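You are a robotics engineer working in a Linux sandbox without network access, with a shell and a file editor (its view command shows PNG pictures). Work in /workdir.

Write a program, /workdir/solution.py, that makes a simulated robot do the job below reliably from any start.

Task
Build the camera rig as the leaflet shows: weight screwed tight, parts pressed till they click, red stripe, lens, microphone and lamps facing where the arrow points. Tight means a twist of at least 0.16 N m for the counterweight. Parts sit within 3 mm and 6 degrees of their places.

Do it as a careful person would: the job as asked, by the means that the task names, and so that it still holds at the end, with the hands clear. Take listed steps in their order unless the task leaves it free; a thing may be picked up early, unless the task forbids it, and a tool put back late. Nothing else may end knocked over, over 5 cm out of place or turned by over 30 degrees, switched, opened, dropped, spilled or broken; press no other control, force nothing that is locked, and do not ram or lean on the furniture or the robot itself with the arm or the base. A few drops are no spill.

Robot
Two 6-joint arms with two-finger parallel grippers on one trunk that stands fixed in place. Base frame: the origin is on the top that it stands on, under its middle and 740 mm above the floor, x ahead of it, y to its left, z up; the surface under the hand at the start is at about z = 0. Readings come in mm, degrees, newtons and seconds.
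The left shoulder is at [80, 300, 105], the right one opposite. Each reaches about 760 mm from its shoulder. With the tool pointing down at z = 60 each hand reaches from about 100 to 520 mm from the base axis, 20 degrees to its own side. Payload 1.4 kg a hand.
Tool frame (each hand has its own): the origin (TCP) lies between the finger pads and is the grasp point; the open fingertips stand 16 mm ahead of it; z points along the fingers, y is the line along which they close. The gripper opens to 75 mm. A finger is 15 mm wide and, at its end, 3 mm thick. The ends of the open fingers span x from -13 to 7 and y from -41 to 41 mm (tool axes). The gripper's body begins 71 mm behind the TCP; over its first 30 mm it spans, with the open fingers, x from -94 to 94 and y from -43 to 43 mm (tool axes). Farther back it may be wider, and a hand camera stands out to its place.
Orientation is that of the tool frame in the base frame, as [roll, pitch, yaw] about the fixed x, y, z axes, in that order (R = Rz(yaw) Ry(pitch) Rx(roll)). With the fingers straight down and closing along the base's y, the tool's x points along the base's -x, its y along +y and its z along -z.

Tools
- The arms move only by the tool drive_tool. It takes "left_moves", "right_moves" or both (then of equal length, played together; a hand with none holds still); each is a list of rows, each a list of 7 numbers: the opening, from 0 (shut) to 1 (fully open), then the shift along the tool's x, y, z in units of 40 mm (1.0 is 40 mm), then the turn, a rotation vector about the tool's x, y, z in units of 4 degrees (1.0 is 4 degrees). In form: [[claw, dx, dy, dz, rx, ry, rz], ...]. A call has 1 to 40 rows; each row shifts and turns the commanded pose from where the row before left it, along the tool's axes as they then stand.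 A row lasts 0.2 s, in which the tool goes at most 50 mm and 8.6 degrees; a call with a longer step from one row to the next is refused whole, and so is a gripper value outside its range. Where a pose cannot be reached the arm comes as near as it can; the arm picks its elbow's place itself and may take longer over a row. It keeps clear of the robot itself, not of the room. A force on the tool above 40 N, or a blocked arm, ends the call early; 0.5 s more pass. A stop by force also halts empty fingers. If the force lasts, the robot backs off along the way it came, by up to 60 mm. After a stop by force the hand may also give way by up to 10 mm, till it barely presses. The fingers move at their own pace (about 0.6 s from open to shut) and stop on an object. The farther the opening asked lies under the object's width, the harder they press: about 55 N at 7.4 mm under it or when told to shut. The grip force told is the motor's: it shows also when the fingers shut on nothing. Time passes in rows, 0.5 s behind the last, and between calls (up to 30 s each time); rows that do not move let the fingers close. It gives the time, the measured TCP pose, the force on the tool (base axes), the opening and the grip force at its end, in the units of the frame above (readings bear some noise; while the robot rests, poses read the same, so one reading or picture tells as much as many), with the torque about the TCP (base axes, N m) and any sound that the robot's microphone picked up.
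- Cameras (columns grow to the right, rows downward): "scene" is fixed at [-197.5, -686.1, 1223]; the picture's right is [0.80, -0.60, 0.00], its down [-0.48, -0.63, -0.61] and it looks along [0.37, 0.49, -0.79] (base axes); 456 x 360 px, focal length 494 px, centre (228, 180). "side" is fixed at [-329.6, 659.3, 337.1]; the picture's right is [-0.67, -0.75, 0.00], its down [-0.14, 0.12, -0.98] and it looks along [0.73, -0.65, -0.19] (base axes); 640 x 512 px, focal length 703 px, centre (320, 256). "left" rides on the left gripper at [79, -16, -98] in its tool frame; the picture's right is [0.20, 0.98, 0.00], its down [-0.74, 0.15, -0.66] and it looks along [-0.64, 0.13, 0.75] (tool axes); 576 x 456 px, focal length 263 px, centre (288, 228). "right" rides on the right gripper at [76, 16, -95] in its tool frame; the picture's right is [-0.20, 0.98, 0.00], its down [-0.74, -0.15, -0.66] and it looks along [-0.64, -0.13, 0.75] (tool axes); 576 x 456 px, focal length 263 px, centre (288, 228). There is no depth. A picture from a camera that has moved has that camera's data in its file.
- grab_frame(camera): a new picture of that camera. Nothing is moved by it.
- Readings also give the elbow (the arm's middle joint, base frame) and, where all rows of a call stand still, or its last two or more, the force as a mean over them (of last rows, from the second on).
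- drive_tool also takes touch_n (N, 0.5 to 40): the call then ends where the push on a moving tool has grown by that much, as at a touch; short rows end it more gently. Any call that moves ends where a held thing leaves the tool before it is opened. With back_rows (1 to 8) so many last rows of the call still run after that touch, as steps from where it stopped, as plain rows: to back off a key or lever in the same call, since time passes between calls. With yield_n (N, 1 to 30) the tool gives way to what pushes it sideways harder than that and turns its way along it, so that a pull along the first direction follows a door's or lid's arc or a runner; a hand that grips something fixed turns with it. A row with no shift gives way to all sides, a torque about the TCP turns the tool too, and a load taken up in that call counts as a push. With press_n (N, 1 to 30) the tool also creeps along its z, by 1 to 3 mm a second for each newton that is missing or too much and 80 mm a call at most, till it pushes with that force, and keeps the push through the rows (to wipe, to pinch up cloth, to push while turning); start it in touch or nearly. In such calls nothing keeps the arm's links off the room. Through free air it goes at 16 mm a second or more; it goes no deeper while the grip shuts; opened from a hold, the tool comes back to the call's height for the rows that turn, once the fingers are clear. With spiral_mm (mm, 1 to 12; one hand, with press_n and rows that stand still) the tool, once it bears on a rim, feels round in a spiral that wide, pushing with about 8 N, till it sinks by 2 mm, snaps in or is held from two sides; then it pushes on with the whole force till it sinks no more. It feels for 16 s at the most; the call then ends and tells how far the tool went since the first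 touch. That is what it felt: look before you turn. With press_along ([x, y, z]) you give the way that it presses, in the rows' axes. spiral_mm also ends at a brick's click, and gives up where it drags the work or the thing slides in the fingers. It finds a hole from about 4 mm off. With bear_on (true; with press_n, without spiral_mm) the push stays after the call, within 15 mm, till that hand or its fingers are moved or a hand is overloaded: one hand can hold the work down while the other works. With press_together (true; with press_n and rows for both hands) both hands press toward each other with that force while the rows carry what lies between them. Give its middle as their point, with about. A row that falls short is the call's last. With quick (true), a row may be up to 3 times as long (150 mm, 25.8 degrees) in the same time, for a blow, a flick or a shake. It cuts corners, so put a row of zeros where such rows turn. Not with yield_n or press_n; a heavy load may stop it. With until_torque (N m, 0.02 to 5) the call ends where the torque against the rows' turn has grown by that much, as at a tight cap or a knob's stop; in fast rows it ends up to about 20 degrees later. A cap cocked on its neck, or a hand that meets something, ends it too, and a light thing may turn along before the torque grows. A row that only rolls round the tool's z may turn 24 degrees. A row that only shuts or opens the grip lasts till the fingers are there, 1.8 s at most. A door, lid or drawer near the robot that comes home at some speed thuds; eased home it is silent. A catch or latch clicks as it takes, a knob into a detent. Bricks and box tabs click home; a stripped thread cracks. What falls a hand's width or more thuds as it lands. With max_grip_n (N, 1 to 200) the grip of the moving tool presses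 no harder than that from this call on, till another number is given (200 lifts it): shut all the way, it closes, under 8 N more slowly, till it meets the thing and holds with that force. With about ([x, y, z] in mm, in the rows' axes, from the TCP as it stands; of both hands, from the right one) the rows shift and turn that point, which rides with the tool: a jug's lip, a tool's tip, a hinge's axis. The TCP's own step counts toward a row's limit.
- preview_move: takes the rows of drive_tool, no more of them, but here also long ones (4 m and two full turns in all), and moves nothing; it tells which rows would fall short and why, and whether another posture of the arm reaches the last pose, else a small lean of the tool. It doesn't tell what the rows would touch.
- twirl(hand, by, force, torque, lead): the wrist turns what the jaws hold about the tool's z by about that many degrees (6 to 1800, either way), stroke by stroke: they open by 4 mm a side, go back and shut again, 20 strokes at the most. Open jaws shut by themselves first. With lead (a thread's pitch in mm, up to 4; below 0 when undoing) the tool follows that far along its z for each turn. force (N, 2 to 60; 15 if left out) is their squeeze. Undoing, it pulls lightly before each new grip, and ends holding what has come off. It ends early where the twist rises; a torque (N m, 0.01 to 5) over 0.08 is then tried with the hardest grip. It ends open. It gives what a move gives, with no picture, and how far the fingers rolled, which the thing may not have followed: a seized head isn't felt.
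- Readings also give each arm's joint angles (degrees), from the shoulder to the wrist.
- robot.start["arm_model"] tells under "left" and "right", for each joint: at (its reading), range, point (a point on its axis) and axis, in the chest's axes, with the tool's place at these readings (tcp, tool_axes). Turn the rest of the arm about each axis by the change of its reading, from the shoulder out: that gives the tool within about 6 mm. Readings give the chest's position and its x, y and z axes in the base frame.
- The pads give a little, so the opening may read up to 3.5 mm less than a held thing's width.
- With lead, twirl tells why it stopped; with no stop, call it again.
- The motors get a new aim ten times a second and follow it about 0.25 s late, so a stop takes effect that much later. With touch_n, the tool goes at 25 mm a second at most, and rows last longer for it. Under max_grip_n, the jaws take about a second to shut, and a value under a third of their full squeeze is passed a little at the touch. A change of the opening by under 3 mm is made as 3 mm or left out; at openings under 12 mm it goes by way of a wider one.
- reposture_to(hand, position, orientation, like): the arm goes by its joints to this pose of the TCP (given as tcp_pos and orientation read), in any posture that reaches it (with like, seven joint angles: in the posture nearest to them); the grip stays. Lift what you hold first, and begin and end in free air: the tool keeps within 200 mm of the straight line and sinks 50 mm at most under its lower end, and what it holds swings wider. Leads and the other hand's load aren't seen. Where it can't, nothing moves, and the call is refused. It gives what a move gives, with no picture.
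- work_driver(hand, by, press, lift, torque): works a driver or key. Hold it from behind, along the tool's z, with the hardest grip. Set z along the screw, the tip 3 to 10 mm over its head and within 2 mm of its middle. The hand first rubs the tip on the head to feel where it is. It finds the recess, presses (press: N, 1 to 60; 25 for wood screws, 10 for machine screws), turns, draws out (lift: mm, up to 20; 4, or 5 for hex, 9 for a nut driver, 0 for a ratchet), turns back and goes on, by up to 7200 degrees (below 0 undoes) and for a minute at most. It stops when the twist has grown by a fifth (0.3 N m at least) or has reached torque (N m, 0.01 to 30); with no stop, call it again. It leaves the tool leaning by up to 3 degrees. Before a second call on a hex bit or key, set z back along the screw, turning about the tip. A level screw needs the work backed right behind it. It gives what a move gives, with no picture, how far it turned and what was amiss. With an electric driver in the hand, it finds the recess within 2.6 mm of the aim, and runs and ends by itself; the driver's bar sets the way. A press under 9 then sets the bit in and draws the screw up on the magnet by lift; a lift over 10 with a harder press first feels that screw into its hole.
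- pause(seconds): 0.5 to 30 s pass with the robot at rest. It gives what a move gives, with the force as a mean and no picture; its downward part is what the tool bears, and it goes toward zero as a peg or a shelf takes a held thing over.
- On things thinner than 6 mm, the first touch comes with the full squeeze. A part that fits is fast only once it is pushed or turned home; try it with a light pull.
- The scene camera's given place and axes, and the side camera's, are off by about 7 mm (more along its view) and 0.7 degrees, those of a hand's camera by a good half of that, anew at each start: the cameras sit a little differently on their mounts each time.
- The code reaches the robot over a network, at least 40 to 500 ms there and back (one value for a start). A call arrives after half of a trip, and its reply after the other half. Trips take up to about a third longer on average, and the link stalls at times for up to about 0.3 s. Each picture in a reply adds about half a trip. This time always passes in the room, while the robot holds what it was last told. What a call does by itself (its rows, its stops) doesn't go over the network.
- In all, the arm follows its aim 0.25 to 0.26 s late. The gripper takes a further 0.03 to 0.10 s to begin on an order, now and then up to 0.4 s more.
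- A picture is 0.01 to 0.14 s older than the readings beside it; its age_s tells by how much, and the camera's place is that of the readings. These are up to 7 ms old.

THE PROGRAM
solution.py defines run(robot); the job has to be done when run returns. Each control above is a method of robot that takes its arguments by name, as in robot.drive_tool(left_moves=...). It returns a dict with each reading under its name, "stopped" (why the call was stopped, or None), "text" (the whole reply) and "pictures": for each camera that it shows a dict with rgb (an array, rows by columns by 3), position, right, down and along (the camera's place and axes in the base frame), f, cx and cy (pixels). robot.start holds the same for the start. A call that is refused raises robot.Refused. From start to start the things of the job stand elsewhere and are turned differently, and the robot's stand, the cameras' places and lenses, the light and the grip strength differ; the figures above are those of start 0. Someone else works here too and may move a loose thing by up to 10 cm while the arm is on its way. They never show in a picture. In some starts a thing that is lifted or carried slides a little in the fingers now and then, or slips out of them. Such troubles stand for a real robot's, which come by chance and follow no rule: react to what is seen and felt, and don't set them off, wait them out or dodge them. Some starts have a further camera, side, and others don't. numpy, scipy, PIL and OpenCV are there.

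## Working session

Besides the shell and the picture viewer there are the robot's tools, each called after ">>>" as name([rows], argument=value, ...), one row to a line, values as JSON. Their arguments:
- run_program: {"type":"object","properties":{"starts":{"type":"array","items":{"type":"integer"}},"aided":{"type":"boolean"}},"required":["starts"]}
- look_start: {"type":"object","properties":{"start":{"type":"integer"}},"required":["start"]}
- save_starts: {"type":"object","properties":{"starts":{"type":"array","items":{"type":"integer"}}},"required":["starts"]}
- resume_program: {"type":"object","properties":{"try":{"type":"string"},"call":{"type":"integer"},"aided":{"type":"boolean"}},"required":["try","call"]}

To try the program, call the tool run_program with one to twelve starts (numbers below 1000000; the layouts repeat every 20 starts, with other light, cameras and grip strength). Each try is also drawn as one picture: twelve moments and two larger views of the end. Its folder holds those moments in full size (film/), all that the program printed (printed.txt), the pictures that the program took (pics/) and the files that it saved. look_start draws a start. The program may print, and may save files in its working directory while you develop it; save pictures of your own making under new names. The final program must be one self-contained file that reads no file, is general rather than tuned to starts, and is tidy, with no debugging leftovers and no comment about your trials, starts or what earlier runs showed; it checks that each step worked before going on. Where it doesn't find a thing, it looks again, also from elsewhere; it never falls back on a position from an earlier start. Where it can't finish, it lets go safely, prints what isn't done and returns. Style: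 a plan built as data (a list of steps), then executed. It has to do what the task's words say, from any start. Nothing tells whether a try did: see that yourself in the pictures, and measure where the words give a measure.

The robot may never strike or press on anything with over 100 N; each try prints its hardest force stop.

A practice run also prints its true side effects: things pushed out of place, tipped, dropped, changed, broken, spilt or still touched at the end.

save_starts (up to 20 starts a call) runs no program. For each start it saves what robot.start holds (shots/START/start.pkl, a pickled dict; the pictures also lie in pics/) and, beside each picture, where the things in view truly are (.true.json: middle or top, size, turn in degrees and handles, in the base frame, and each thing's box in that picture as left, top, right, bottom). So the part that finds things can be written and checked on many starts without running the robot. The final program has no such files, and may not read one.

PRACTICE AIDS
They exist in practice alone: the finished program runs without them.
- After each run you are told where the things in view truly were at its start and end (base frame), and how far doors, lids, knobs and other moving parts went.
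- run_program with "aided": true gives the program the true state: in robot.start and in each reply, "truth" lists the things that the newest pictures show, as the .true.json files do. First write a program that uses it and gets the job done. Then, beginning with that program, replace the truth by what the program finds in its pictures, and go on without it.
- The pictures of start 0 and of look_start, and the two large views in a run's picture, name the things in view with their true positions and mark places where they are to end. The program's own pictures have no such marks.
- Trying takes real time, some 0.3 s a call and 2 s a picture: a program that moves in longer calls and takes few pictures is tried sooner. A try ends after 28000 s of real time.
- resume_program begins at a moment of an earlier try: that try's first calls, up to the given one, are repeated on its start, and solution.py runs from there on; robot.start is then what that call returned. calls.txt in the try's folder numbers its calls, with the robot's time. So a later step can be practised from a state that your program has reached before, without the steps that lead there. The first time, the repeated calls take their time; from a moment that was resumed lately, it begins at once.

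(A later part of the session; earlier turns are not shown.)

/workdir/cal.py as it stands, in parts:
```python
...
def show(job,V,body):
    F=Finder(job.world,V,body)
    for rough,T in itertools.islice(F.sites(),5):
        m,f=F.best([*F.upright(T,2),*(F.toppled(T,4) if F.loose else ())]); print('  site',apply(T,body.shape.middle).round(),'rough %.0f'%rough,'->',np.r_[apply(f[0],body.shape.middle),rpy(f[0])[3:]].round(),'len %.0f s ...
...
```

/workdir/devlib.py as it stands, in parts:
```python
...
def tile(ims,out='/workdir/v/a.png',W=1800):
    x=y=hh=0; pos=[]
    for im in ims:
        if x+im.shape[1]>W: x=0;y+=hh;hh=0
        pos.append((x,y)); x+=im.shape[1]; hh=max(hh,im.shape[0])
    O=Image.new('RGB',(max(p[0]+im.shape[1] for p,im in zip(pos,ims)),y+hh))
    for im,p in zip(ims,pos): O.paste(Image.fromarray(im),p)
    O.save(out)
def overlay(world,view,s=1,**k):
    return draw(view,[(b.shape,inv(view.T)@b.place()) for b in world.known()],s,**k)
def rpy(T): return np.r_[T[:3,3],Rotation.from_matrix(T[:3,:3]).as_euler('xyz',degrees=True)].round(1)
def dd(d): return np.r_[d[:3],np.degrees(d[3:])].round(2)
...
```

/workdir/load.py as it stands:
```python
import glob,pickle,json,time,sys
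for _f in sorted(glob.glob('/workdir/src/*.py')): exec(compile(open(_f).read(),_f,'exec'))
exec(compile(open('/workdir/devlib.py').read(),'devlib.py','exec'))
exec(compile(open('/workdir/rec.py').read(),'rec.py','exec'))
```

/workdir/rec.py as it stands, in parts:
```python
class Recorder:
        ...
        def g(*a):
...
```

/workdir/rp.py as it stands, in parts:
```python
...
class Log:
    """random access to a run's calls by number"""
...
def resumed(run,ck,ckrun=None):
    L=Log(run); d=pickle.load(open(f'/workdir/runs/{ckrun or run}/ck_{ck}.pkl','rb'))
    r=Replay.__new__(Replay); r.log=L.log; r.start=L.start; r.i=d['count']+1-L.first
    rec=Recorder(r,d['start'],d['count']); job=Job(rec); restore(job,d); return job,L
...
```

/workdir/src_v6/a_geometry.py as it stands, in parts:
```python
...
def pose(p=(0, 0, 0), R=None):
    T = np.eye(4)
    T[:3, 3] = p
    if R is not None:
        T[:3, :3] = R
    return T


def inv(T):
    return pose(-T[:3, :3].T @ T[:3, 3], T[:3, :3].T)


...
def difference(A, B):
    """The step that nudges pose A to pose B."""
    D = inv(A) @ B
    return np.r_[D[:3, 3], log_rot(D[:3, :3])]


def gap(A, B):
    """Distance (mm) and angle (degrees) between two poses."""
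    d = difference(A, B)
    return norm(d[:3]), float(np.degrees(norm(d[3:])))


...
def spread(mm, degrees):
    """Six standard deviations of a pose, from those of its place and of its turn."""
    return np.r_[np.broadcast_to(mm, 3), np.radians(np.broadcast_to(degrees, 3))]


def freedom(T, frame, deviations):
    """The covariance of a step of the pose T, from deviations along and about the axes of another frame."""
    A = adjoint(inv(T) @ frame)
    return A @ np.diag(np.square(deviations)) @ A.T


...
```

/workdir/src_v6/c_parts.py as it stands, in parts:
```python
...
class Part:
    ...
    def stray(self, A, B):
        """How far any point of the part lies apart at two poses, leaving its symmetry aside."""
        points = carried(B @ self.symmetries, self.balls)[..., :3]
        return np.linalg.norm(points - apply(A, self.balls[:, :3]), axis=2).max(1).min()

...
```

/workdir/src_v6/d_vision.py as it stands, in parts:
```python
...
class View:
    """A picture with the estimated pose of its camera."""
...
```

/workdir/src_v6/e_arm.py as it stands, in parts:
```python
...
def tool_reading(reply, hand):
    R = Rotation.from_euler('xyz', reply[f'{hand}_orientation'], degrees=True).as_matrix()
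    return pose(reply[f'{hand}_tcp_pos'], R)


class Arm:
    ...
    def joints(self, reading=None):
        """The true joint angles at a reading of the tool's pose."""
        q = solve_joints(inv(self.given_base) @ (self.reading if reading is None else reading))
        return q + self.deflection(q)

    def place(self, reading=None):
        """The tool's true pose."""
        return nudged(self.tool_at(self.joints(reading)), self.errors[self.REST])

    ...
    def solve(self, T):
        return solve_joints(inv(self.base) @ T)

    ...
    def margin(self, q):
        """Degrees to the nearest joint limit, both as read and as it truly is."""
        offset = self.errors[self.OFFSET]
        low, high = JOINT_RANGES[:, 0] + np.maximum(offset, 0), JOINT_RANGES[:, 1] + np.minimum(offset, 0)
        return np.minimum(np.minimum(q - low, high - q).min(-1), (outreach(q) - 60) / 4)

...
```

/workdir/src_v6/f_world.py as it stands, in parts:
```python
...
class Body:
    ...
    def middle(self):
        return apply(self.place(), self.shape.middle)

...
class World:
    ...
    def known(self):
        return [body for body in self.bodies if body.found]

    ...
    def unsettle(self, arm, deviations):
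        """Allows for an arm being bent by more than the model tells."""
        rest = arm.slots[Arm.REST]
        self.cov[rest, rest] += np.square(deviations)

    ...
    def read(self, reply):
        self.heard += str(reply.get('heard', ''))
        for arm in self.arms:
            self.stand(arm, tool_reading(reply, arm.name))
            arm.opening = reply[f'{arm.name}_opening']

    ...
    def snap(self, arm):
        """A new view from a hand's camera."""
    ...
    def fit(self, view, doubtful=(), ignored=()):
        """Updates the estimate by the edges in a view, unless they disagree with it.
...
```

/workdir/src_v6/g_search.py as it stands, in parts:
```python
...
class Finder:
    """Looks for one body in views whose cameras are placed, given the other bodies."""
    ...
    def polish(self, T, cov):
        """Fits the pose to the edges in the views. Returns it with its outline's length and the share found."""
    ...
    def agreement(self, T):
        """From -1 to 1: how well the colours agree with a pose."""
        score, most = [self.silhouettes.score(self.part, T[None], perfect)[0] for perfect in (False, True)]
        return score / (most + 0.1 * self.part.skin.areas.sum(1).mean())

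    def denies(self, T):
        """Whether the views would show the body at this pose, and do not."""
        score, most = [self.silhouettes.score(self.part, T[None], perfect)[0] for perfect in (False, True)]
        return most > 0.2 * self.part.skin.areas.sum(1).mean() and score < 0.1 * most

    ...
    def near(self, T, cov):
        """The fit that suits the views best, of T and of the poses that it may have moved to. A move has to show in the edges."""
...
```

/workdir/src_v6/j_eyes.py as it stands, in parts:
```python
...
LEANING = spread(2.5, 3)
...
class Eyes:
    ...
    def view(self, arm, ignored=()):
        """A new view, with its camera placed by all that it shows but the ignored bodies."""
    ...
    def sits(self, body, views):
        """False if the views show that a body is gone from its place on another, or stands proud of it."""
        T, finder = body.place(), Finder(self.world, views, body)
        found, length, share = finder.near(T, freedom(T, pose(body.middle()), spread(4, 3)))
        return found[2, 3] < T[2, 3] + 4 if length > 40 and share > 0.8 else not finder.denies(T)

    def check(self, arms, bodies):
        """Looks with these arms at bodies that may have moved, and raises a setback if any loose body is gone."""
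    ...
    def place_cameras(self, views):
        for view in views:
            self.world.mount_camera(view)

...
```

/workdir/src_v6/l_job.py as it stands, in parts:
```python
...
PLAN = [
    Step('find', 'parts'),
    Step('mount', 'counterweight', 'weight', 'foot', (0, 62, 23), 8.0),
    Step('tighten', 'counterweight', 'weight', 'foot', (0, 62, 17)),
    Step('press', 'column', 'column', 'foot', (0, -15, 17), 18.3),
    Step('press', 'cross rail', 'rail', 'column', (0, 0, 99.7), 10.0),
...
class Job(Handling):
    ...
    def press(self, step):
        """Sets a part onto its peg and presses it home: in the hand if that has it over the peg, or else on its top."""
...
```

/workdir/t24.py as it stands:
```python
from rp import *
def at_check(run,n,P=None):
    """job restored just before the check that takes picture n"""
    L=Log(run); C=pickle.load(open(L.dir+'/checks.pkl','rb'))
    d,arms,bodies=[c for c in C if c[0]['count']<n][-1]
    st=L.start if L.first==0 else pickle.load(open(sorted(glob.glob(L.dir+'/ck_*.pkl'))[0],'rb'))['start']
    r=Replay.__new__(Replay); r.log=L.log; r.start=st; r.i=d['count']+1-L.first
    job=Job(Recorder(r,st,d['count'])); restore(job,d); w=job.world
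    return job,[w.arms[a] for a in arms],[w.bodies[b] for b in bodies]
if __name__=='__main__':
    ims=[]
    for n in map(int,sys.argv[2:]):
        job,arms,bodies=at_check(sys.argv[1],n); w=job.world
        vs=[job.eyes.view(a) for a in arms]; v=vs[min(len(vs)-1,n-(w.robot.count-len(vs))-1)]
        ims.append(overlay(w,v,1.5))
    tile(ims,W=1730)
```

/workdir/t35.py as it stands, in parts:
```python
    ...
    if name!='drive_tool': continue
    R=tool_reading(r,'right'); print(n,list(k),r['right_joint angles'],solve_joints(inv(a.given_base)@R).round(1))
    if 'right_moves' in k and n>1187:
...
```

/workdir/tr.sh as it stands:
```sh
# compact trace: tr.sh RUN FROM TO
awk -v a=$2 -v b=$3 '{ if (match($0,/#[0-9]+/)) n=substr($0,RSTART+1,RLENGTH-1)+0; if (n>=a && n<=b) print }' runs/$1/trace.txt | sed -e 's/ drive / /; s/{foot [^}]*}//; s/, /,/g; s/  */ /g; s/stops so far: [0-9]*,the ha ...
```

```bash
cd /workdir && cat rp.py | head -30; cat > t72.py <<'E'
import cal
from rp import *
for run in sys.argv[1:]:
    L=Log(run); M={h:inv(tool_reading(L.start,h))@View(L.start['pictures'][h]).T for h in('left','right')}; last={h:tool_reading(L.start,h) for h in M}; out=[]
    for n,(name,k,r) in enumerate(L.log):
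        if name=='grab_frame':
            h=k['camera']; p=r['pictures'][h]; T=pose(p['position'],np.array([p['right'],p['down'],p['along']]).T)@inv(M[h]); g=gap(T,last[h])
            out.append((round(float(g[0]),1),round(float(g[1]),1),n))
        else: last={h:tool_reading(r,h) for h in M}
    print(run,sorted(out)[::-1][:7],np.median([o[0] for o in out]))
E
python t72.py 020_start140 020_start141 020_start142 020_start143 020_start144 020_start147
```

```text
from load import *
class Log:
    """random access to a run's calls by number"""
    def __init__(s,run):
        s.dir=f'/workdir/runs/{run}'; s.log=pickle.load(open(s.dir+'/log.pkl','rb')); s.start=s.log[0][2]
        s.first=len(open(s.dir+'/calls.txt').read().strip().split('\n'))-(len(s.log)-1)
    def __getitem__(s,n): return s.log[n-s.first]
def resumed(run,ck,ckrun=None):
    L=Log(run); d=pickle.load(open(f'/workdir/runs/{ckrun or run}/ck_{ck}.pkl','rb'))
    r=Replay.__new__(Replay); r.log=L.log; r.start=L.start; r.i=d['count']+1-L.first
    rec=Recorder(r,d['start'],d['count']); job=Job(rec); restore(job,d); return job,L
class Stop(Exception): pass
def views_at(job,calls,todo,draw_=None):
    out=[]; w=job.world; fit=w.fit
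    def f(view,doubtful=(),**k):
        s=fit(view,doubtful,**k)
        if w.robot.count in calls:
            out.append(draw_(w,view,s) if draw_ else overlay(w,view,1.5))
            if w.robot.count>=max(calls): raise Stop
        return s
    w.fit=f
    try: todo()
    except Stop: pass
    return out
020_start140 [(2.7, 0.2, 57), (2.7, 0.1, 31), (2.5, 0.2, 232), (2.5, 0.1, 73), (2.5, 0.1, 61), (2.5, 0.1, 29), (2.5, 0.1, 27)] 1.5
020_start141 [(2.6, 0.1, 630), (2.4, 0.1, 651), (2.3, 0.1, 737), (2.3, 0.1, 52), (2.3, 0.1, 31), (2.3, 0.0, 54), (2.2, 0.2, 765)] 1.15
020_start142 [(3.0, 0.1, 359), (2.9, 0.1, 12), (2.8, 0.1, 558), (2.8, 0.1, 237), (2.7, 0.1, 590), (2.7, 0.1, 588), (2.7, 0.1, 407)] 1.4
020_start143 [(2.4, 0.2, 364), (2.4, 0.1, 143), (2.3, 0.2, 953), (2.2, 0.2, 983), (2.2, 0.2, 855), (2.2, 0.2, 754), (2.2, 0.2, 590)] 1.1
020_start144 [(4.0, 0.2, 401), (3.0, 0.2, 271), (3.0, 0.2, 31), (2.9, 0.2, 27), (2.9, 0.2, 12), (2.9, 0.1, 66), (2.8, 0.2, 415)] 1.7
020_start147 [(2.2, 0.2, 375), (2.1, 0.2, 60), (2.1, 0.2, 54), (2.0, 0.3, 10), (2.0, 0.2, 51), (1.7, 0.3, 204), (1.7, 0.2, 346)] 1.1
```

```bash
cd /workdir && cat > t72.py <<'E'
import cal
from rp import *
np.set_printoptions(suppress=True,linewidth=200)
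for run in sys.argv[1:]:
    L=Log(run); M={h:inv(tool_reading(L.start,h))@View(L.start['pictures'][h]).T for h in('left','right')}; last={h:tool_reading(L.start,h) for h in M}; out=[]
    for n,(name,k,r) in enumerate(L.log):
        if name=='grab_frame':
            h=k['camera']; p=r['pictures'][h]; T=pose(p['position'],np.array([p['right'],p['down'],p['along']]).T)@inv(M[h])
            nxt=next(((kk,rr) for nn,kk,rr in L.log[n:] if nn!='grab_frame'),None)
            d2=(tool_reading(nxt[1],h)[:3,3]-last[h][:3,3]) if nxt and h+'_moves' not in nxt[0] else np.full(3,np.nan)
            if h=='left': out.append(np.r_[n,T[:3,3]-last[h][:3,3],difference(last[h],T)[:3],d2,last[h][:3,3]])
        else: last={h:tool_reading(r,h) for h in M}
    out=np.array(out); print(out[::4].round(1)); print(out[out[:,0]==530].round(1)); print(L.log[530][2]['text'][:600], L.log[530][2].keys())
E
python t72.py 020_start141 | cut -c1-300
```

```text
[[  4.    0.1   0.1   0.3  -0.2   0.1  -0.3   nan   nan   nan 312.6 298.6 213.3]
 [ 12.   -1.   -1.8  -0.5  -1.6   1.4  -0.2   nan   nan   nan 292.5 107.7 232.5]
 [ 20.   -0.7  -0.1   0.    0.3   0.6  -0.3   nan   nan   nan 385.2 349.4 224. ]
 [ 52.   -1.1  -2.   -0.1  -1.2   1.9   0.3   nan   nan   nan 234.5  72.4 257. ]
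 [ 60.    0.1  -0.1   0.4  -0.2   0.1  -0.4   nan   nan   nan 220.4 488.2 221.9]
 [ 97.   -0.1  -0.8   0.7  -1.   -0.1  -0.   -0.1   0.2  -0.3 279.9 114.3 105.5]
 [187.   -0.3   0.1  -0.2   0.3   0.2   0.2   nan   nan   nan 390.3  36.8 100.5]
 [201.    0.4  -1.7   0.2  -1.6   0.4   0.5   nan   nan   nan 309.2  38.1 119.1]
 [251.   -0.5   0.   -0.5   0.5   0.4  -0.3   0.    0.    0.  199.2  85.5 161. ]
 [267.    0.4  -1.4  -0.2  -1.1   0.5   0.8   nan   nan   nan 312.7  68.  197.8]
 [303.   -1.7  -0.8   0.3   0.1   1.8  -0.1   nan   nan   nan 458.8 309.7  91.4]
 [319.    0.3  -0.7   0.2  -0.6  -0.3   0.3   nan   nan   nan 346.  321.2  70. ]
 [348.   -0.   -0.1   0.4  -0.3  -0.   -0.3   nan   nan   nan 265.8  40.  268.4]
 [404.    0.5  -1.8   0.1  -1.3   0.9   1.    nan   nan   nan 181.2 -66.2 100.3]
 [428.    0.4   0.1   1.2  -1.    0.2  -0.6   nan   nan   nan 276.4 153.3 246.1]
 [487.   -0.9  -0.6  -1.2  -0.4   0.9   1.3   nan   nan   nan 425.9 -25.8 178.5]
 [503.   -0.6  -0.    0.7  -0.8   0.   -0.6   nan   nan   nan 313.1 141.1 295. ]
 [538.   -0.5  -1.8   0.6  -1.2   1.5   0.7   nan   nan   nan 356.3 -46.4 291.9]
 [546.    0.4  -1.    0.5  -1.2   0.   -0.1   nan   nan   nan 284.  418.  230.7]
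 [554.    0.9  -0.6   0.4  -1.    0.5   0.3   nan   nan   nan 248.4 230.1 137.5]
 [589.   -0.3  -0.2   0.8  -0.6  -0.1  -0.6   nan   nan   nan 304.  151.2 301.3]
 [628.   -1.1  -1.6   0.2  -1.6   1.    0.5   nan   nan   nan 362.3 -52.9 318.8]
 [636.    0.7  -0.6   0.2  -0.9   0.3  -0.    nan   nan   nan 250.7 466.6 214.8]
 [667.   -0.4  -0.1   0.5  -0.3  -0.1  -0.6   nan   nan   nan 256.1 154.6 270.9]
 [710.   -0.4  -0.1   0.3  -0.2  -0.1  -0.5  -0.1  -0.1   0.1 254.1 153.3 267.9]
 [720.   -1.   -1.7   0.   -1.4   1.4   0.    nan   nan   nan 258.8  92.4 274. ]
 [728.   -1.5  -0.3  -0.1   0.3   1.5  -0.3   nan   nan   nan 341.2 422.5 221.6]
 [763.   -1.   -1.8  -0.2  -1.7   0.8   0.9   nan   nan   nan 352.3 -76.  270.9]
 [771.    0.1   0.3  -0.1   0.1   0.2   0.2   nan   nan   nan 259.3 451.1 216.7]
 [800.   -0.5  -0.1   0.7  -0.8  -0.1  -0.4   nan   nan   nan 312.3 138.9 313.6]]
[[530.   -0.5  -1.1  -0.4   0.2  -1.2  -0.5   0.   -0.8   0.2 261.3 139.5 238.5]]
taken dict_keys(['stopped', 'text', 'taken', 'truth', 'pictures'])
```

```bash
cd /workdir && cat > t73.py <<'E'
import cal
from t24 import *
np.set_printoptions(suppress=True,linewidth=200)
run=sys.argv[1]; ims=[]
for n in map(int,sys.argv[2:]):
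    job,arms,bodies=at_check(run,n); w=job.world; a=arms[0]
    v=w.snap(a); T0=a.place(); q0=a.joints()
    w.unsettle(a,spread(8,4))
    for k in range(3):
        s=w.fit(v,[b for b in w.known() if b.name in('camera','lamp','filter')]); print({b.name:np.round(x,2).tolist() for b,x in s.items()})
    print(n,'tool step',dd(difference(T0,a.place())).round(1),'joints',(a.solve(a.place())-q0).round(1),q0.round())
    print(a.errors[:18].round(2))
    ims.append(overlay(w,v,1))
tile(ims,W=1730)
E
python t73.py 020_start141 530 620 710; grep -E "#(620|710) look" runs/020_start141/trace.txt | cut -c1-150; bash tr.sh 020_start141 617 619 120; bash tr.sh 020_start141 707 709 120
```

```text
{'filter': [48.86, 1.0], 'camera': [92.03, 0.92], 'lamp': [178.92, 0.37], 'microphone': [75.54, 0.97]}
{'filter': [48.87, 0.98], 'camera': [92.05, 0.92], 'lamp': [179.0, 0.38], 'microphone': [75.58, 0.97]}
{'filter': [48.89, 0.98], 'camera': [90.55, 0.93], 'lamp': [179.02, 0.39], 'microphone': [75.58, 0.97]}
530 tool step [19.3 -3.8 -2.5  0.9  3.9  6.7] joints [  0.1  -2.   -1.6  20.6  -0.5 -10. ] [-79. -36. 145. -51. -78.  32.]
[ 0.09 -0.26 -1.08 -3.95  0.31 -1.46  0.    0.04  0.07  0.21  0.19  0.05  0.    0.12 -0.02  0.02  0.13  0.21]
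{'filter': [80.09, 0.92], 'camera': [72.85, 0.9], 'lamp': [142.96, 0.98], 'microphone': [96.25, 0.93]}
{'filter': [80.06, 0.92], 'camera': [72.86, 0.91], 'lamp': [142.96, 0.97], 'microphone': [96.31, 0.93]}
{'filter': [80.04, 0.91], 'camera': [72.87, 0.91], 'lamp': [135.46, 0.97], 'microphone': [96.29, 0.93]}
620 tool step [ 0.3  1.2 -0.2 -0.3  0.1  0. ] joints [ 0.1  0.  -0.1  0.4 -0.1 -0.3] [-72. -29.  97.  71. -64. -46.]
[ 0.06 -0.3  -1.07 -3.97  0.31 -1.5   0.    0.04  0.08  0.19  0.1   0.05  0.    0.11 -0.02  0.03  0.16  0.18]
{'filter': [80.05, 0.9], 'camera': [71.64, 0.89], 'lamp': [142.75, 0.96], 'microphone': [100.06, 0.95]}
{'filter': [80.01, 0.87], 'camera': [71.66, 0.88], 'lamp': [139.76, 0.96], 'microphone': [99.41, 0.94]}
{'filter': [82.15, 0.88], 'camera': [71.68, 0.88], 'lamp': [130.76, 0.96], 'microphone': [100.19, 0.94]}
710 tool step [-0.3  0.4  0.1 -0.1  0.1 -0.4] joints [ 0.2 -0.1  0.  -0.1  0.1 -0.2] [-70. -29.  96.  73. -62. -46.]
[ 0.06 -0.34 -1.06 -3.98  0.32 -1.46  0.    0.04  0.08  0.17  0.07  0.05  0.    0.11 -0.02  0.04  0.17  0.17]
  #620 look l filt:80/0.91 came:73/0.89 lamp:143/0.97 micr:96/0.89
  #710 look l filt:80/0.84 came:72/0.93 lamp:143/0.96 micr:99/0.93
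 #617 l 1 [302.9,150.3,245.0] F [0.74,-1.2,1.21] o 34.7 {filt 298 145 223 y-90 t2} 
 #618 l 3 [285.2,151.8,253.3] F [3.1,0.4,0.7] o 34.7 {filt 298 145 223 y-90 t2} 
 #619 l 3 [253.2,150.0,267.5] F [1.9,2.4,-3.7] o 34.7 {filt 298 145 223 y-90 t2} 
 #707 l 1 [304.9,152.1,244.4] F [-0.58,-0.37,1.53] o 32.8 {filt 299 144 223 y-90 t2} 
 #708 l 3 [287.9,150.3,251.0] F [2.4,2.5,-3.4] o 32.8 {filt 299 144 223 y-90 t2} 
 #709 l 4 [254.1,153.3,267.9] F [1.5,2.2,-2.7] o 32.8 {filt 299 144 223 y-90 t2} 
```

```bash
cd /workdir && cat > t74.py <<'E'
import cal
from t24 import *
np.set_printoptions(suppress=True,linewidth=200)
ims=[]
for x in sys.argv[1:]:
    s,n=x.split(':'); run=glob.glob(f'runs/*_start{s}')[-1][5:]; n=int(n)
    job,arms,bodies=at_check(run,n); w=job.world
    b=list(job.fitted.values())[-1]; T0=b.T.copy()
    V=job.eyes.check(arms,bodies); T=b.place(); F=Finder(w,V,b); cov=freedom(T,pose(b.middle()),LEANING)
    print(x,b.name,'after check',dd(difference(T0,b.T)).round(1),'stray %.1f'%b.part.stray(T0,b.T), 'parent',dd(difference(pose((-115,0,16.1)),b.parent.T)).round(1))
    f=F.near(T,cov); print('   near',dd(difference(T,f[0])).round(1),f[1:],'denies',F.denies(f[0]),'agree %.2f'%F.agreement(f[0]),'stray %.1f'%b.part.stray(T,f[0]), 'sits',job.eyes.sits(b,V))
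    ims+=[overlay(w,v,1) for v in V]
tile(ims[:6],W=1730)
E
python t74.py 141:620 141:710 143:558; grep -n "def stray" -A8 src/c_parts.py
```

```text
141:620 filter after check [ 0.   0.1  0.1  2.5 -0.1  0.2] stray 2.9 parent [-0.6 -0.7  0.5 -0.2  0.1 -0.8]
   near [ 0.3  5.  -0.2  1.4 -0.3  2.4] (np.float64(87.97142147116679), np.float64(0.9708479930504186)) denies False agree 0.80 stray 6.3 sits True
141:710 filter after check [0.2 0.1 0.1 2.5 0.5 0.1] stray 3.0 parent [-0.6 -0.6  0.5 -0.3  0.1 -0.9]
   near [ 0.6  6.1 -0.4  2.2 -0.5  2.5] (np.float64(76.41075759822672), np.float64(0.9245350961250742)) denies False agree 0.82 stray 7.5 sits True
143:558 filter after check [ 0.1  0.  -0.   1.9 -0.2 -0.9] stray 2.5 parent [-0.3 -0.6  0.7  0.5  3.4 -0.3]
   near [ 3.2 -1.8  1.3  4.3 -1.7  0.5] (np.float64(156.82211050491887), np.float64(0.5815862883226829)) denies False agree 0.75 stray 7.4 sits True
59:    def stray(self, A, B):
60-        """How far any point of the part lies apart at two poses, leaving its symmetry aside."""
61-        points = carried(B @ self.symmetries, self.balls)[..., :3]
62-        return np.linalg.norm(points - apply(A, self.balls[:, :3]), axis=2).max(1).min()
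63-
64-    def settled(self, T):
65-        """The pose in which the part comes to rest when it is let go at T, a little askew."""
66-        points, up = apply(T, self.balls[:, :3]), max(np.r_[T[:3, :3].T, -T[:3, :3].T], key=lambda axis: axis[2])
67-        return turned(T, turn_between(up, EZ), points[points[:, 2].argmin()])
```

View /workdir/v/a.png

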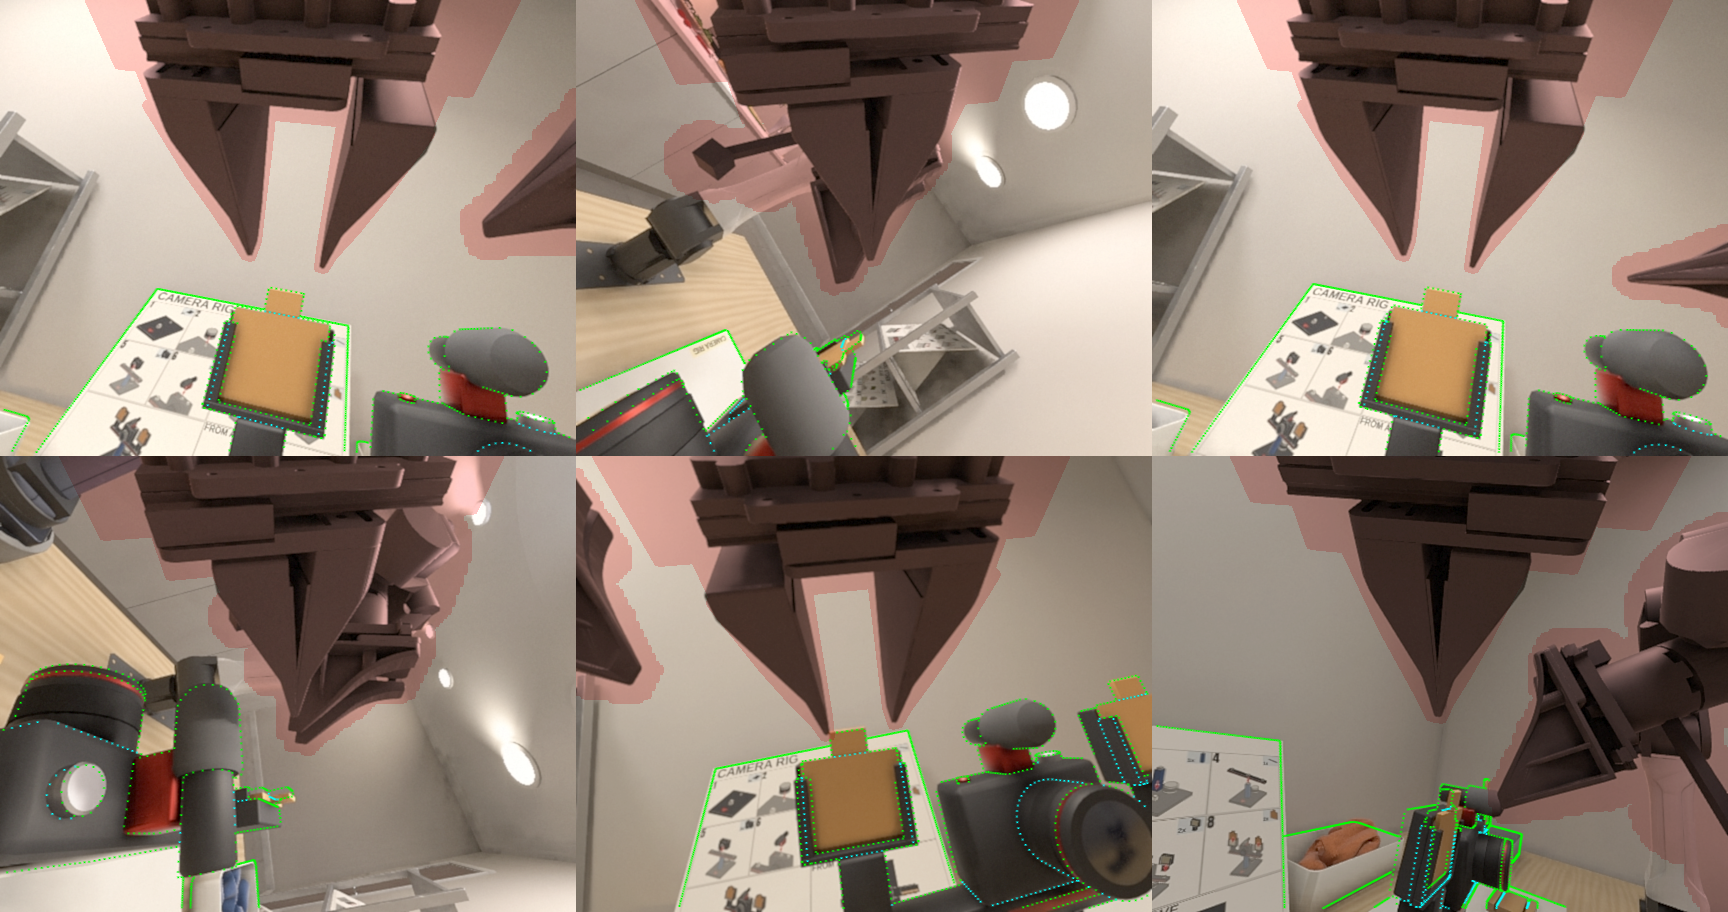

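```bash
cd /workdir && cat t67.py; ls runs/020_start142/ck* runs/020_start143/ck* | xargs -n1 basename | tr '\n' ' '; grep WORLD runs/020_start142/trace.txt | grep -o "weig.*" ; grep WORLD runs/020_start143/trace.txt | grep -o "weig.*"; sed -n 1,60p src/d_vision.py
```

```text
# search for a body in the views of a recover round: RUN FROM CK NAME
import cal
from rp import *
def views_between(job,L,a,b):
    w=job.world; V=[]; r=w.robot.r
    for n in range(a+1,b+1):
        name,k,rep=L[n]
        if name=='grab_frame':
            r.i=n-L.first; V.append(job.eyes.view(w.arms[k['camera']=='right'],[x for x in w.bodies if x.name==sys.argv[4]]))
        else:
            w.read(rep)
    job.eyes.place_cameras(V); return V
if __name__=='__main__':
    job,L=resumed(sys.argv[1],int(sys.argv[3])); w=job.world; body=[b for b in w.bodies if b.name==sys.argv[4]][0]; body.T=None
    V=views_between(job,L,int(sys.argv[2]),int(sys.argv[3])); t=time.time(); job.eyes.find(body,V)
    print(len(V),'views',np.r_[body.middle(),rpy(body.place())[3:]].round(),'%.0f s'%(time.time()-t),[(t['centre'],t['tilt']) for n in range(int(sys.argv[2]),int(sys.argv[3])) for t in L[n][2].get('truth') or [] if NAMES.get(t['name'])==body.name][-1:])
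    if len(sys.argv)>5: cal.show(job,V,body)
ck_142.pkl ck_175.pkl ck_209.pkl ck_263.pkl ck_312.pkl ck_339.pkl ck_390.pkl ck_40.pkl ck_437.pkl ck_481.pkl ck_517.pkl ck_552.pkl ck_584.pkl ck_616.pkl ck_644.pkl ck_65.pkl ck_141.pkl ck_174.pkl ck_208.pkl ck_264.pkl ck_313.pkl ck_361.pkl ck_40.pkl ck_440.pkl ck_487.pkl ck_603.pkl ck_64.pkl ck_702.pkl ck_755.pkl ck_795.pkl ck_834.pkl ck_868.pkl ck_906.pkl ck_936.pkl ck_962.pkl ck_992.pkl weig[247, -235, 26, 0, 0, 60]
weig[354, 706, 30, 52, -38, 18]
weig[476, 365, 28, 38, 0, -36]
weig?
weig?
weig?
weig?
weig?
weig[463, 694, 28, -46, -21, 170]
weig[296, -249, 26, 0, 0, 45]
weig[388, -49, 43, 0, 0, -84]
weig[387, -47, 43, 0, 0, -84]
weig[490, -536, 50, 40, 17, -26]
weig[489, -535, 51, 40, 15, -28]
weig[487, -535, 52, 35, 16, -28]
weig[487, -535, 52, 36, 16, -28]
weig?
weig?
weig?
weig[501, 747, 51, -34, 41, 174]


# ---------------------------------------------------------------- edges in pictures


def ramp(value, zero, one):
    """Runs from -1 through 0 at zero to +1 at one."""
    return np.clip((value - zero) / (one - zero), -1, 1)


def likeness(image):
    """For each stuff and pixel, from -25 (unlike) up: how much the pixel speaks for that stuff."""
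    pixels = image[::4, ::4].reshape(-1, 3)
    pale = pixels[pixels[:, 2] >= np.percentile(pixels[:, 2], 88)]
    r, g, b = np.moveaxis(image / np.median(pale, 0).astype(np.float32), 2, 0)
    high, low = np.maximum(np.maximum(r, g), b), np.minimum(np.minimum(r, g), b)
    hue = (high - low) / (high + 0.1)
    grey = ramp(hue, 0.24, 0.16)
    dark = np.minimum(ramp(high, 0.47, 0.32), np.maximum(grey, ramp(high, 0.25, 0.15)))
    red = np.minimum(ramp((r - g) / (r + 0.1), 0.18, 0.33), ramp((g - b) / (r + 0.1), 0.16, 0.1))
    warmth, yellow = (r - b) / (r + 0.1), ramp((g - b) / (r + 0.1), 0.08, 0.14)
    orange = np.minimum(ramp(warmth, 0.41, 0.48), yellow)
    brown = np.minimum(np.minimum(ramp(warmth, 0.32, 0.38), ramp(warmth, 0.6, 0.5)), yellow)
    white = np.minimum(ramp(high, 0.62, 0.75), ramp(hue, 0.17, 0.11))
    steel = np.interp(high, (0.25, 0.42, 0.68, 0.9, 1.1, 1.2), (-0.7, 1, 1, -0.5, -0.5, 0))
    cloth = np.where((r > g) & (g > b), ramp(hue, 0.44, 0.52), ramp(hue, 0.14, 0.24))
    maps = {'white': white, 'black': dark, 'mirror': 0.3 * dark, 'red': 4 * cv2.dilate(np.maximum(red, -0.3), np.ones((3, 3))),
            'blue': ramp((b - r) / (b + 0.1), 0.15, 0.3), 'orange': orange, 'brown': brown,
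            'foam': np.minimum(ramp(high, 0.62, 0.52), grey), 'panel': -0.15 - 0.45 * dark,
            'steel': 0.7 * np.minimum(grey, steel), 'plastic': np.maximum(np.minimum(ramp(hue, 0.22, 0.15), ramp(high, 0.22, 0.3)), cloth),
            'cloth': cloth, 'print': np.where(high > 0.62, white, 0.3 * grey - 0.3)}
    return np.array([25 * maps.get(name, 0 * r) for name in STUFF]).astype(np.int8)


class View:
    """A picture with the estimated pose of its camera."""

    def __init__(self, picture):
        self.rgb = np.asarray(picture['rgb'], np.uint8)
        self.image = cv2.GaussianBlur(self.rgb.astype(np.float32), (0, 0), 0.7)
        self.f = float(picture['f'])
        self.centre = np.array([picture['cx'], picture['cy']]) - 0.5
        axes = np.array([picture['right'], picture['down'], picture['along']], float).T
        self.T = pose(picture['position'], Rotation.from_matrix(axes).as_matrix())
        self.blind = np.zeros(self.rgb.shape[:2], bool)
        self.likeness = likeness(self.image)
        self.arm = self.reading = self.opening = self.robot = None

    def hide(self, pieces, balls, margin):
        """Marks as blind what convex pieces and balls cover, both given in the camera's frame."""
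        h, w = self.blind.shape
        rays = unit(self.rays(np.mgrid[1.5:w:4, 1.5:h:4].T))
        along = rays @ balls[:, :3].T
        covered = (along > 0) & ((balls[:, :3] ** 2).sum(1) - along ** 2 < (balls[:, 3] + 6) ** 2)
        mask = cv2.resize(covered.any(2).astype(np.uint8), (w, h), interpolation=cv2.INTER_NEAREST)
        for piece in pieces:
            cv2.fillConvexPoly(mask, cv2.convexHull(self.project(piece).round().astype(np.int32)), 1)
        self.blind = cv2.dilate(mask, cv2.getStructuringElement(cv2.MORPH_ELLIPSE, (2 * margin + 1,) * 2)) > 0

    def project(self, points):
```

```bash
cd /workdir && cat > t75.py <<'E'
# sits() for all fitted bodies in the views of a recover round: RUN FROM TO(ck) CKBEFORE
import cal
from rp import *
np.set_printoptions(suppress=True,linewidth=200)
run,a,b=sys.argv[1],int(sys.argv[2]),int(sys.argv[3]); job,L=resumed(run,int(sys.argv[4])); w=job.world; V=[]; r=w.robot.r
for n in range(a+1,b+1):
    name,k,rep=L[n]
    if name=='grab_frame': r.i=n-L.first; V.append(job.eyes.view(w.arms[k['camera']=='right']))
    else: w.read(rep)
job.eyes.place_cameras(V)
for nm,x in job.fitted.items():
    T=x.place(); F=Finder(w,V,x); f=F.near(T,freedom(T,pose(x.middle()),spread(4,3))); s=F.polish(T,0.005*freedom(T,pose(x.middle()),spread(4,3)))
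    print(nm,dd(difference(T,f[0])).round(1),np.round(f[1:],2),'stay',np.round(s[1:],2),'agree %.2f'%F.agreement(T),'denies',F.denies(T),job.eyes.sits(x,V))
if len(sys.argv)>5: cal.show(job,V,job.fitted[sys.argv[5]])
E
python t75.py 020_start142 351 390 339 counterweight; python t75.py 020_start143 712 755 702 | head -3
```

```text
foot [ 0.2  0.1 -0.2  0.   0.  -0. ] [432.45   1.  ] stay [432.45   1.  ] agree 0.85 denies False True
counterweight [-0.  -0.  -0.1 -0.  -0.  -0. ] [266.68   0.63] stay [266.68   0.63] agree -0.04 denies True False
column [-0.  0.  0.  0. -0.  0.] [158.45   0.48] stay [158.45   0.48] agree 0.47 denies False True
cross rail [-0.  -0.  -0.1 -0.  -0.  -0.1] [125.35   0.92] stay [125.35   0.92] agree 0.63 denies False True
camera [ 0.  -0.1 -0.1  0.   0.1  0.1] [366.02   0.93] stay [366.02   0.93] agree 0.70 denies False True
microphone [ 0.1 -0.1  0.2  0.  -0.  -0. ] [454.16   0.82] stay [454.16   0.82] agree 0.77 denies False True
first lamp [-0.  0.  0.  0.  0.  0.] [217.06   0.91] stay [217.06   0.91] agree 0.72 denies False True
  site [ 384. -506.   27.] rough 2290 -> [ 377. -514.   19.    6.    3.   20.] len 192 share 0.26 agree 0.23 rate 500 merit 0
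  site [ 420. -506.   27.] rough 1938 -> [ 423. -502.   16.   -3.   -4.  128.] len 187 share 0.19 agree 0.02 rate 358 merit 0
  site [ 445. -507.   28.] rough 1880 -> [ 403. -512.   19.    6.   -4.   46.] len 182 share 0.13 agree 0.13 rate 299 merit 0
  site [ 488. -507.   26.] rough 1101 -> [ 484. -513.   18.   -5.   -4.  124.] len 154 share 0.20 agree 0.12 rate 259 merit 0
  site [ 326. -170.   35.] rough 940 -> [ 330. -150.   32.    1.   -1.  158.] len 236 share 0.34 agree -0.20 rate -1113 merit 0
foot [ 0.1  0.1  0.1 -0.   0.   0.1] [507.14   0.98] stay [507.14   0.98] agree 0.88 denies False True
counterweight [0.1 0.1 0.1 0.  0.  0. ] [193.28   0.53] stay [193.28   0.53] agree -0.03 denies True False
column [-0.   0.2  0.   0.   0.   0. ] [100.05   0.38] stay [100.05   0.38] agree 0.72 denies False True
```

```bash
cd /workdir && cat > t76.py <<'E'
import cal
from rp import *
np.set_printoptions(suppress=True,linewidth=200,precision=1)
job,L=resumed('020_start142',339); w=job.world
line=job.hands.line
def l(arm,goal,mm=12.):
    print('line from',arm.place()[:3,3],rpy(arm.place())[3:],'to',goal[:3,3],rpy(goal)[3:],'q',arm.solve(goal),'margin',arm.margin(arm.solve(goal)).round(1)); line(arm,goal,mm); print('     ',L[w.robot.count][2]['right_joint angles'],[x for x in L[w.robot.count][2]['text'].split('\n') if 'reach' in x][:1])
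job.hands.line=l
try: job.press(PLAN[8])
except Exception as e: print(repr(e))
E
python t76.py 2>&1 | cut -c1-250 | head -20; sed -n '/def make_parts/,$p' src/c_parts.py | grep -n -i "lamp" | cut -c1-200; sed -n 1,58p src/c_parts.py
```

```text
line from [ 510.2 -305.7  136.6] [-179.5   60.1 -163.7] to [ 508.6 -303.2  102.3] [-179.9   60.  -164.1] q [ -5.8   4.7 110.2   7.6 -18.7 -11.1] margin 48.6
      [-5.2, 3.9, 0.0, 123.9, -9.0, 72.1, -12.2] []
line from [ 515.5 -298.8  114.2] [-179.4   62.9 -163.1] to [ 508.6 -303.2  102.3] [-179.9   60.  -164.1] q [ -5.8   4.7 110.2   7.6 -18.7 -11.1] margin 48.6
      [-5.6, 4.4, 0.0, 123.9, -8.7, 70.5, -11.8] []
line from [ 513.9 -297.2  110.5] [ 177.7   62.4 -164.8] to [ 508.6 -303.2   82.3] [-179.9   60.  -164.1] q [ -5.8   6.8 112.9   2.7 -18.7 -11.1] margin 45.8
      [-5.6, 5.3, 0.0, 126.9, -16.0, 70.3, -11.3] []
line from [ 518.8 -296.2  105.6] [ 179.4   65.6 -163.4] to [ 508.6 -303.2   82.3] [-179.9   60.  -164.1] q [ -5.8   6.8 112.9   2.7 -18.7 -11.1] margin 45.8
      [-5.9, 6.9, 0.0, 127.6, -7.7, 75.3, -14.6] []
line from [ 494.7 -312.6   62.1] [-178.1   54.8 -164.1] to [ 508.6 -303.2   82.3] [-179.9   60.  -164.1] q [ -5.8   6.8 112.9   2.7 -18.7 -11.1] margin 45.8
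      [-5.7, 6.9, 0.0, 127.1, -7.0, 75.5, -14.3] []
line from [ 492.3 -311.    61.2] [-179.5   54.  -165.6] to [ 503.7 -313.    93.2] [-177.2   57.5 -163.4] q [ -6.2   4.9 110.4   9.3 -16.4 -12.4] margin 48.4
      [-5.9, 4.7, 0.0, 123.9, -4.5, 74.9, -14.2] []
line from [ 503.5 -312.7   93. ] [-177.2   57.2 -163.3] to [ 503.7 -313.   128.2] [-177.2   57.5 -163.4] q [ -6.2   2.1 104.8  17.6 -16.4 -12.4] margin 53.9
      [-6.1, 2.0, 0.0, 118.5, 3.3, 75.0, -14.4] []
Setback('the fingers shut to 3.4 mm on the lamp')
33:        'lamp': Part([box(27.5, 27.5, (0, 40.3), 'black', 1.5), box(69.8, (-3.8, 11.9), (40.3, 96), 'black', 1.8),


# ---------------------------------------------------------------- the things on the table

BOARD_TOP = 10.0
SLOTS = ((0, -25, 4), (0, 25, 4))


class Grip:
    """A way to pinch a part: the pads' middle, the axis they close along and the width there.

    shallow lists how far the pads may stay back. step is the angle between the tilts that are tried.
    dip is for a part that lies flat: how far the fingertips go on down, to rest on the table beside it."""

    def __init__(self, point, axis, width, cost=0.0, shallow=(0, 4, 8), step=15, dip=0):
        self.point, self.axis, self.width = np.array(point, float), axis, width
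        self.cost, self.shallow, self.step, self.dip = cost, shallow, step, dip

    def opening(self, room):
        """How far to open the fingers, given the room that the narrowest opening would leave outside them."""
        return min(self.width + np.clip(room + 4, 8, 24), FULL_OPENING)

    def poses(self):
        """Tool poses in the part's frame, all round the closing axis, each with its cost."""
        for tilt, flip, back in itertools.product(np.arange(-180, 180, self.step), (1, -1), self.shallow):
            z, y = rot(self.axis, tilt) @ -EZ, flip * self.axis
            yield (pose(self.point - back * z, np.c_[cross(y, z), y, z]),
                   self.cost + 0.08 * back + 0.5 * (min(abs(tilt), 90) / 60) ** 2)


class Part:
    """A kind of thing, in its own frame: x is its width, -y its front, z = 0 its underside."""

    def __init__(self, solids, grips=(), turns=1, crown=None, guards=None):
        """turns is its symmetry about z, and crown the place on its top where it may be pressed.

        guards stand for a roughly known thing when keeping clear of it."""
        self.shape, self.crown = Shape(solids), crown
        self.symmetries = np.array([pose(R=rot(EZ, 360 * k / turns)) for k in range(turns)])
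        self.exact = guards is None
        self.boxes = guards or [(pose(), s.corners.min(0), s.corners.max(0), s.rounding) for s in solids]
        self.skin = Skin(self.shape)
        points = np.r_[self.skin.points, self.shape.rims[::8], self.shape.corners[::1 + len(self.shape.corners) // 60]]
        self.balls = np.pad(np.maximum(points, (-np.inf, -np.inf, 0)), ((0, 0), (0, 1)))
        grasps = [(grip, T, cost) for grip in grips for T, cost in grip.poses() if self.admits(grip, T, -T[:3, 2])]
        self.rises = np.array([self.admits(grip, T, EZ) for grip, T, _ in grasps])
        self.grips = [grip for grip, _, _ in grasps]
        self.grasps = np.array([T for _, T, _ in grasps])
        self.costs = np.array([cost for _, _, cost in grasps])

    def admits(self, grip, T, way):
        """Whether the hand can come to this grasp from a direction and shut without meeting the part elsewhere."""
        for opening, back in ((grip.width + 5, 0), *((grip.opening(room), back) for room in (0, 20) for back in (15, 35))):
            balls = carried(shifted(T, back * way), hand_balls(opening))
            if (self.shape.clearance(balls[:, :3]) - balls[:, 3]).min() < 1.5:
                return False
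        return True
```

View /workdir/v/b3.png

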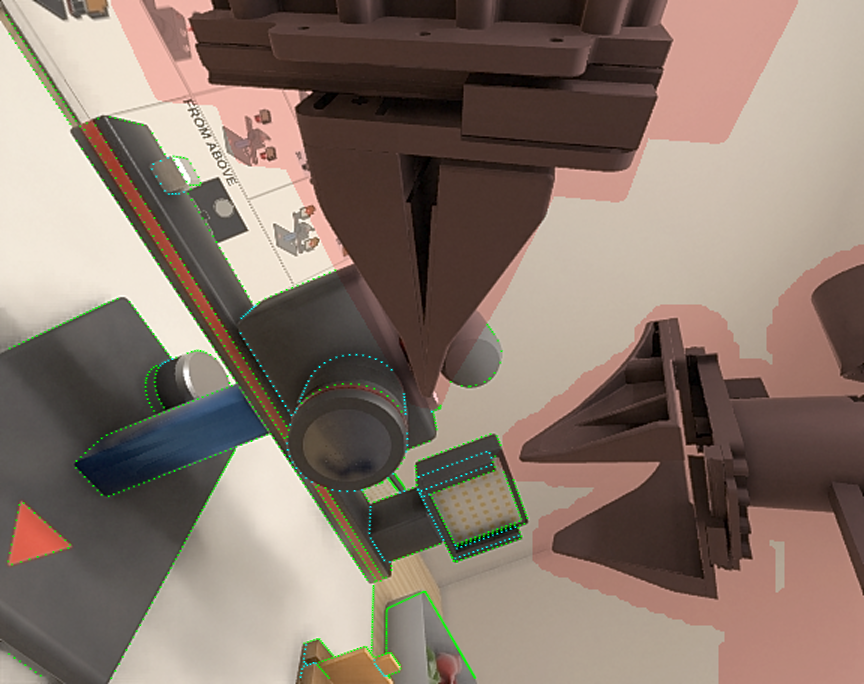

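```bash
cd /workdir && sed -n '/def make_parts/,$p' src/c_parts.py | grep -n "Grip" | cut -c1-220; cat runs/01[6-9]_start*/trace.txt runs/020*/trace.txt | grep -E "^ LEG take" | awk '{print $3,"grip",$6}' | sort | uniq -c; for r in 140 144 150; do n=$(grep -o "SETBACK #[0-9]*" runs/020_start$r/trace.txt | head -1 | cut -d# -f2); echo == $r $n; bash tr.sh 020_start$r $((n-4)) $n 210 | grep -v look; grep WORLD runs/020_start$r/trace.txt | tail -1 | grep -oE "(lamp|weig)[^]]*]" | tr '\n' ' '; done
```

```text
13:                       [Grip((0, 0, 20), EY, 48, shallow=(0, 6))], turns=24),
15:                       [Grip((0, 0, 78), EY, 26, shallow=(0, 7))], turns=4, crown=(0, 0, 109.7)),
19:                     [Grip((0, 0, 17), EY, 30, shallow=(1.5, 4, 7))], crown=(0, 0, 24.5)),
26:                       [Grip((-33, 0, 50), EY, 40, shallow=(0, 8)), Grip((8.2, -38, 38), EX, 50, 0.5, shallow=(0,))],
31:                           [Grip((0, -12, 30), EX, 30, shallow=(0, 6)), Grip((0, 10, 26), EX, 21, shallow=(0, 6))],
36:                     [Grip((0, 4, 84), EY, 16, shallow=(0, 6)), Grip((0, 0, 20), EX, 27.5, 0.3, shallow=(0, 6)),
37:                      Grip((0, 0, 20), EY, 27.5, 0.3, shallow=(0, 6)), Grip((0, 2, 72), EX, 70, 1.5, shallow=(0, 8))],
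40:                       [Grip((0, 0, 67), EY, 4, shallow=(0, 4), step=7.5), Grip((0, 0, 68), EX, 23.4, shallow=(4, 8), step=7.5),
41:                        Grip((24, 0, 40), EY, 4, shallow=(0,), step=7.5), Grip((0, 0, 6), EY, 4, shallow=(0,)),
42:                        Grip((0, 0, 42), EX, 62, 0.5, shallow=(4,), step=7.5),
43:                        Grip((0, 0, 30), EX, 62, 8, shallow=(15.5, 16.5), dip=4),
44:                        Grip((0, 0, 63), EX, 23.4, 9, shallow=(15.5, 16.5), dip=4)], turns=2),
     20 camera grip 0
     10 camera grip 1
     28 column grip 0
      8 filter grip 0
     26 filter grip 1
     15 filter grip 2
      3 filter grip 4
     41 lamp grip 0
      4 lamp grip 1
      8 lamp grip 2
     36 lamp grip 3
     47 microphone grip 0
     36 rail grip 0
     35 weight grip 0
== 140 49
 #45 r 1 [244.9,-230.0,36.2] F [0.0,0.3,1.1] o 60.5 M [-0.04,-0.01,0.02] {weig 245 -230 26 y-112 t0} 
 #46 r 1 {'max_grip_n': 200} [244.5,-229.5,36.3] F [0.27,-0.26,0.75] o 47.2 M [0.06,-0.1,-0.01] {weig 245 -230 26 y-112 t0} 
 #47 r 4 [244.0,-229.9,59.4] F [1.2,-0.6,-6.2] o 47.2 M [-0.01,-0.05,0.05] {weig 244 -230 49 y-112 t0} 
 CHECK weight moved [-0.1,0.3,-0.1,0.1,0.0,0.0] est [243.7,-231.3,48.6,0.2,-0.6,-153.6] true [244.0,-230.0,49.0] y -112.0 t 0
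 LEG line_up weight right grip 0 tilt 15 cost 2.5 last #48
 #49 r 12 [318.3,-157.2,95.6] F [-1.7,-1.1,-0.2] o 0.0 M [0.0,-0.02,-0.02] STOP 7: the held thing left the tool {weig 278 -197 26 y-99 t0} 
SETBACK #49 Setback('the weight slipped out of the fingers')
RECOVER #49 ['weight']
lamp[439, -296, 58, 0, 0, -94] lamp[471, -404, 58, 0, 0, 50] weig[278, -199, 26, 0, 0, -112] == 144 346
 #342 r 6 [272.7,-213.3,108.6] F [-1.4,0.4,1.0] o 35.1 {lamp 278 -213 58 y-179 t0} 
 #343 r 1 {'max_grip_n': 200} [272.8,-212.8,107.9] F [-0.32,0.04,1.51] o 15.3 M [-0.06,0.1,-0.01] {lamp 278 -213 58 y-179 t1} 
 #344 r 4 [271.6,-213.5,131.7] F [2.0,-0.8,-1.4] o 15.3 {lamp 279 -214 59 y-179 t2} 
 CHECK lamp moved [-0.0,0.0,-0.0,0.0,0.0,0.0] est [276.1,-213.6,81.5,0.1,-0.3,-179.3] true [279.0,-214.0,59.0] y -179.0 t 2
 LEG line_up lamp right grip 0 tilt 45 cost 2.9 last #345
 #346 r 34 [258.8,-136.6,275.2] F [-2.6,0.1,-2.6] o 0.0 STOP 34: the held thing left the tool {lamp 417 -94 24 y164 t92} 
SETBACK #346 Setback('the lamp slipped out of the fingers')
RECOVER #346 ['lamp']
lamp[343, -333, 58, 0, 0, 14] lamp[418, -95, 24, -92, 0, 164] weig[331, -20, 43, 0, 0, -90] == 150 369
 #365 l 1 [241.8,203.4,97.5] F [0.5,2.1,-1.5] o 40.0 {lamp 246 201 58 y27 t0} 
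 #366 l 1 {'max_grip_n': 200} [241.4,203.0,97.4] F [-0.48,0.93,0.12] o 15.3 M [-0.06,-0.03,-0.02] {lamp 246 201 58 y27 t0} 
 #367 l 4 [241.8,205.0,121.0] F [-0.8,-1.3,-2.3] o 15.3 {lamp 245 202 82 y27 t0} 
 CHECK lamp moved [0.0,0.1,-0.0,0.0,-0.2,0.3] est [243.9,202.5,81.4,0.1,-0.0,27.3] true [245.0,202.0,82.0] y 27.0 t 0
 LEG line_up lamp left grip 0 tilt 45 cost 2.9 last #368
 #369 l 37 [307.4,202.7,182.6] F [-0.4,-0.4,-0.3] o 0.0 STOP 6: the held thing left the tool {lamp 307 297 24 y-26 t92} 
SETBACK #369 Setback('the lamp slipped out of the fingers')
RECOVER #369 ['lamp']
lamp[307, -99, 192, 0, 0, -88] lamp[307, 298, 23, -92, 0, -26] weig[380, 16, 43, 0, 0, -90] 
```

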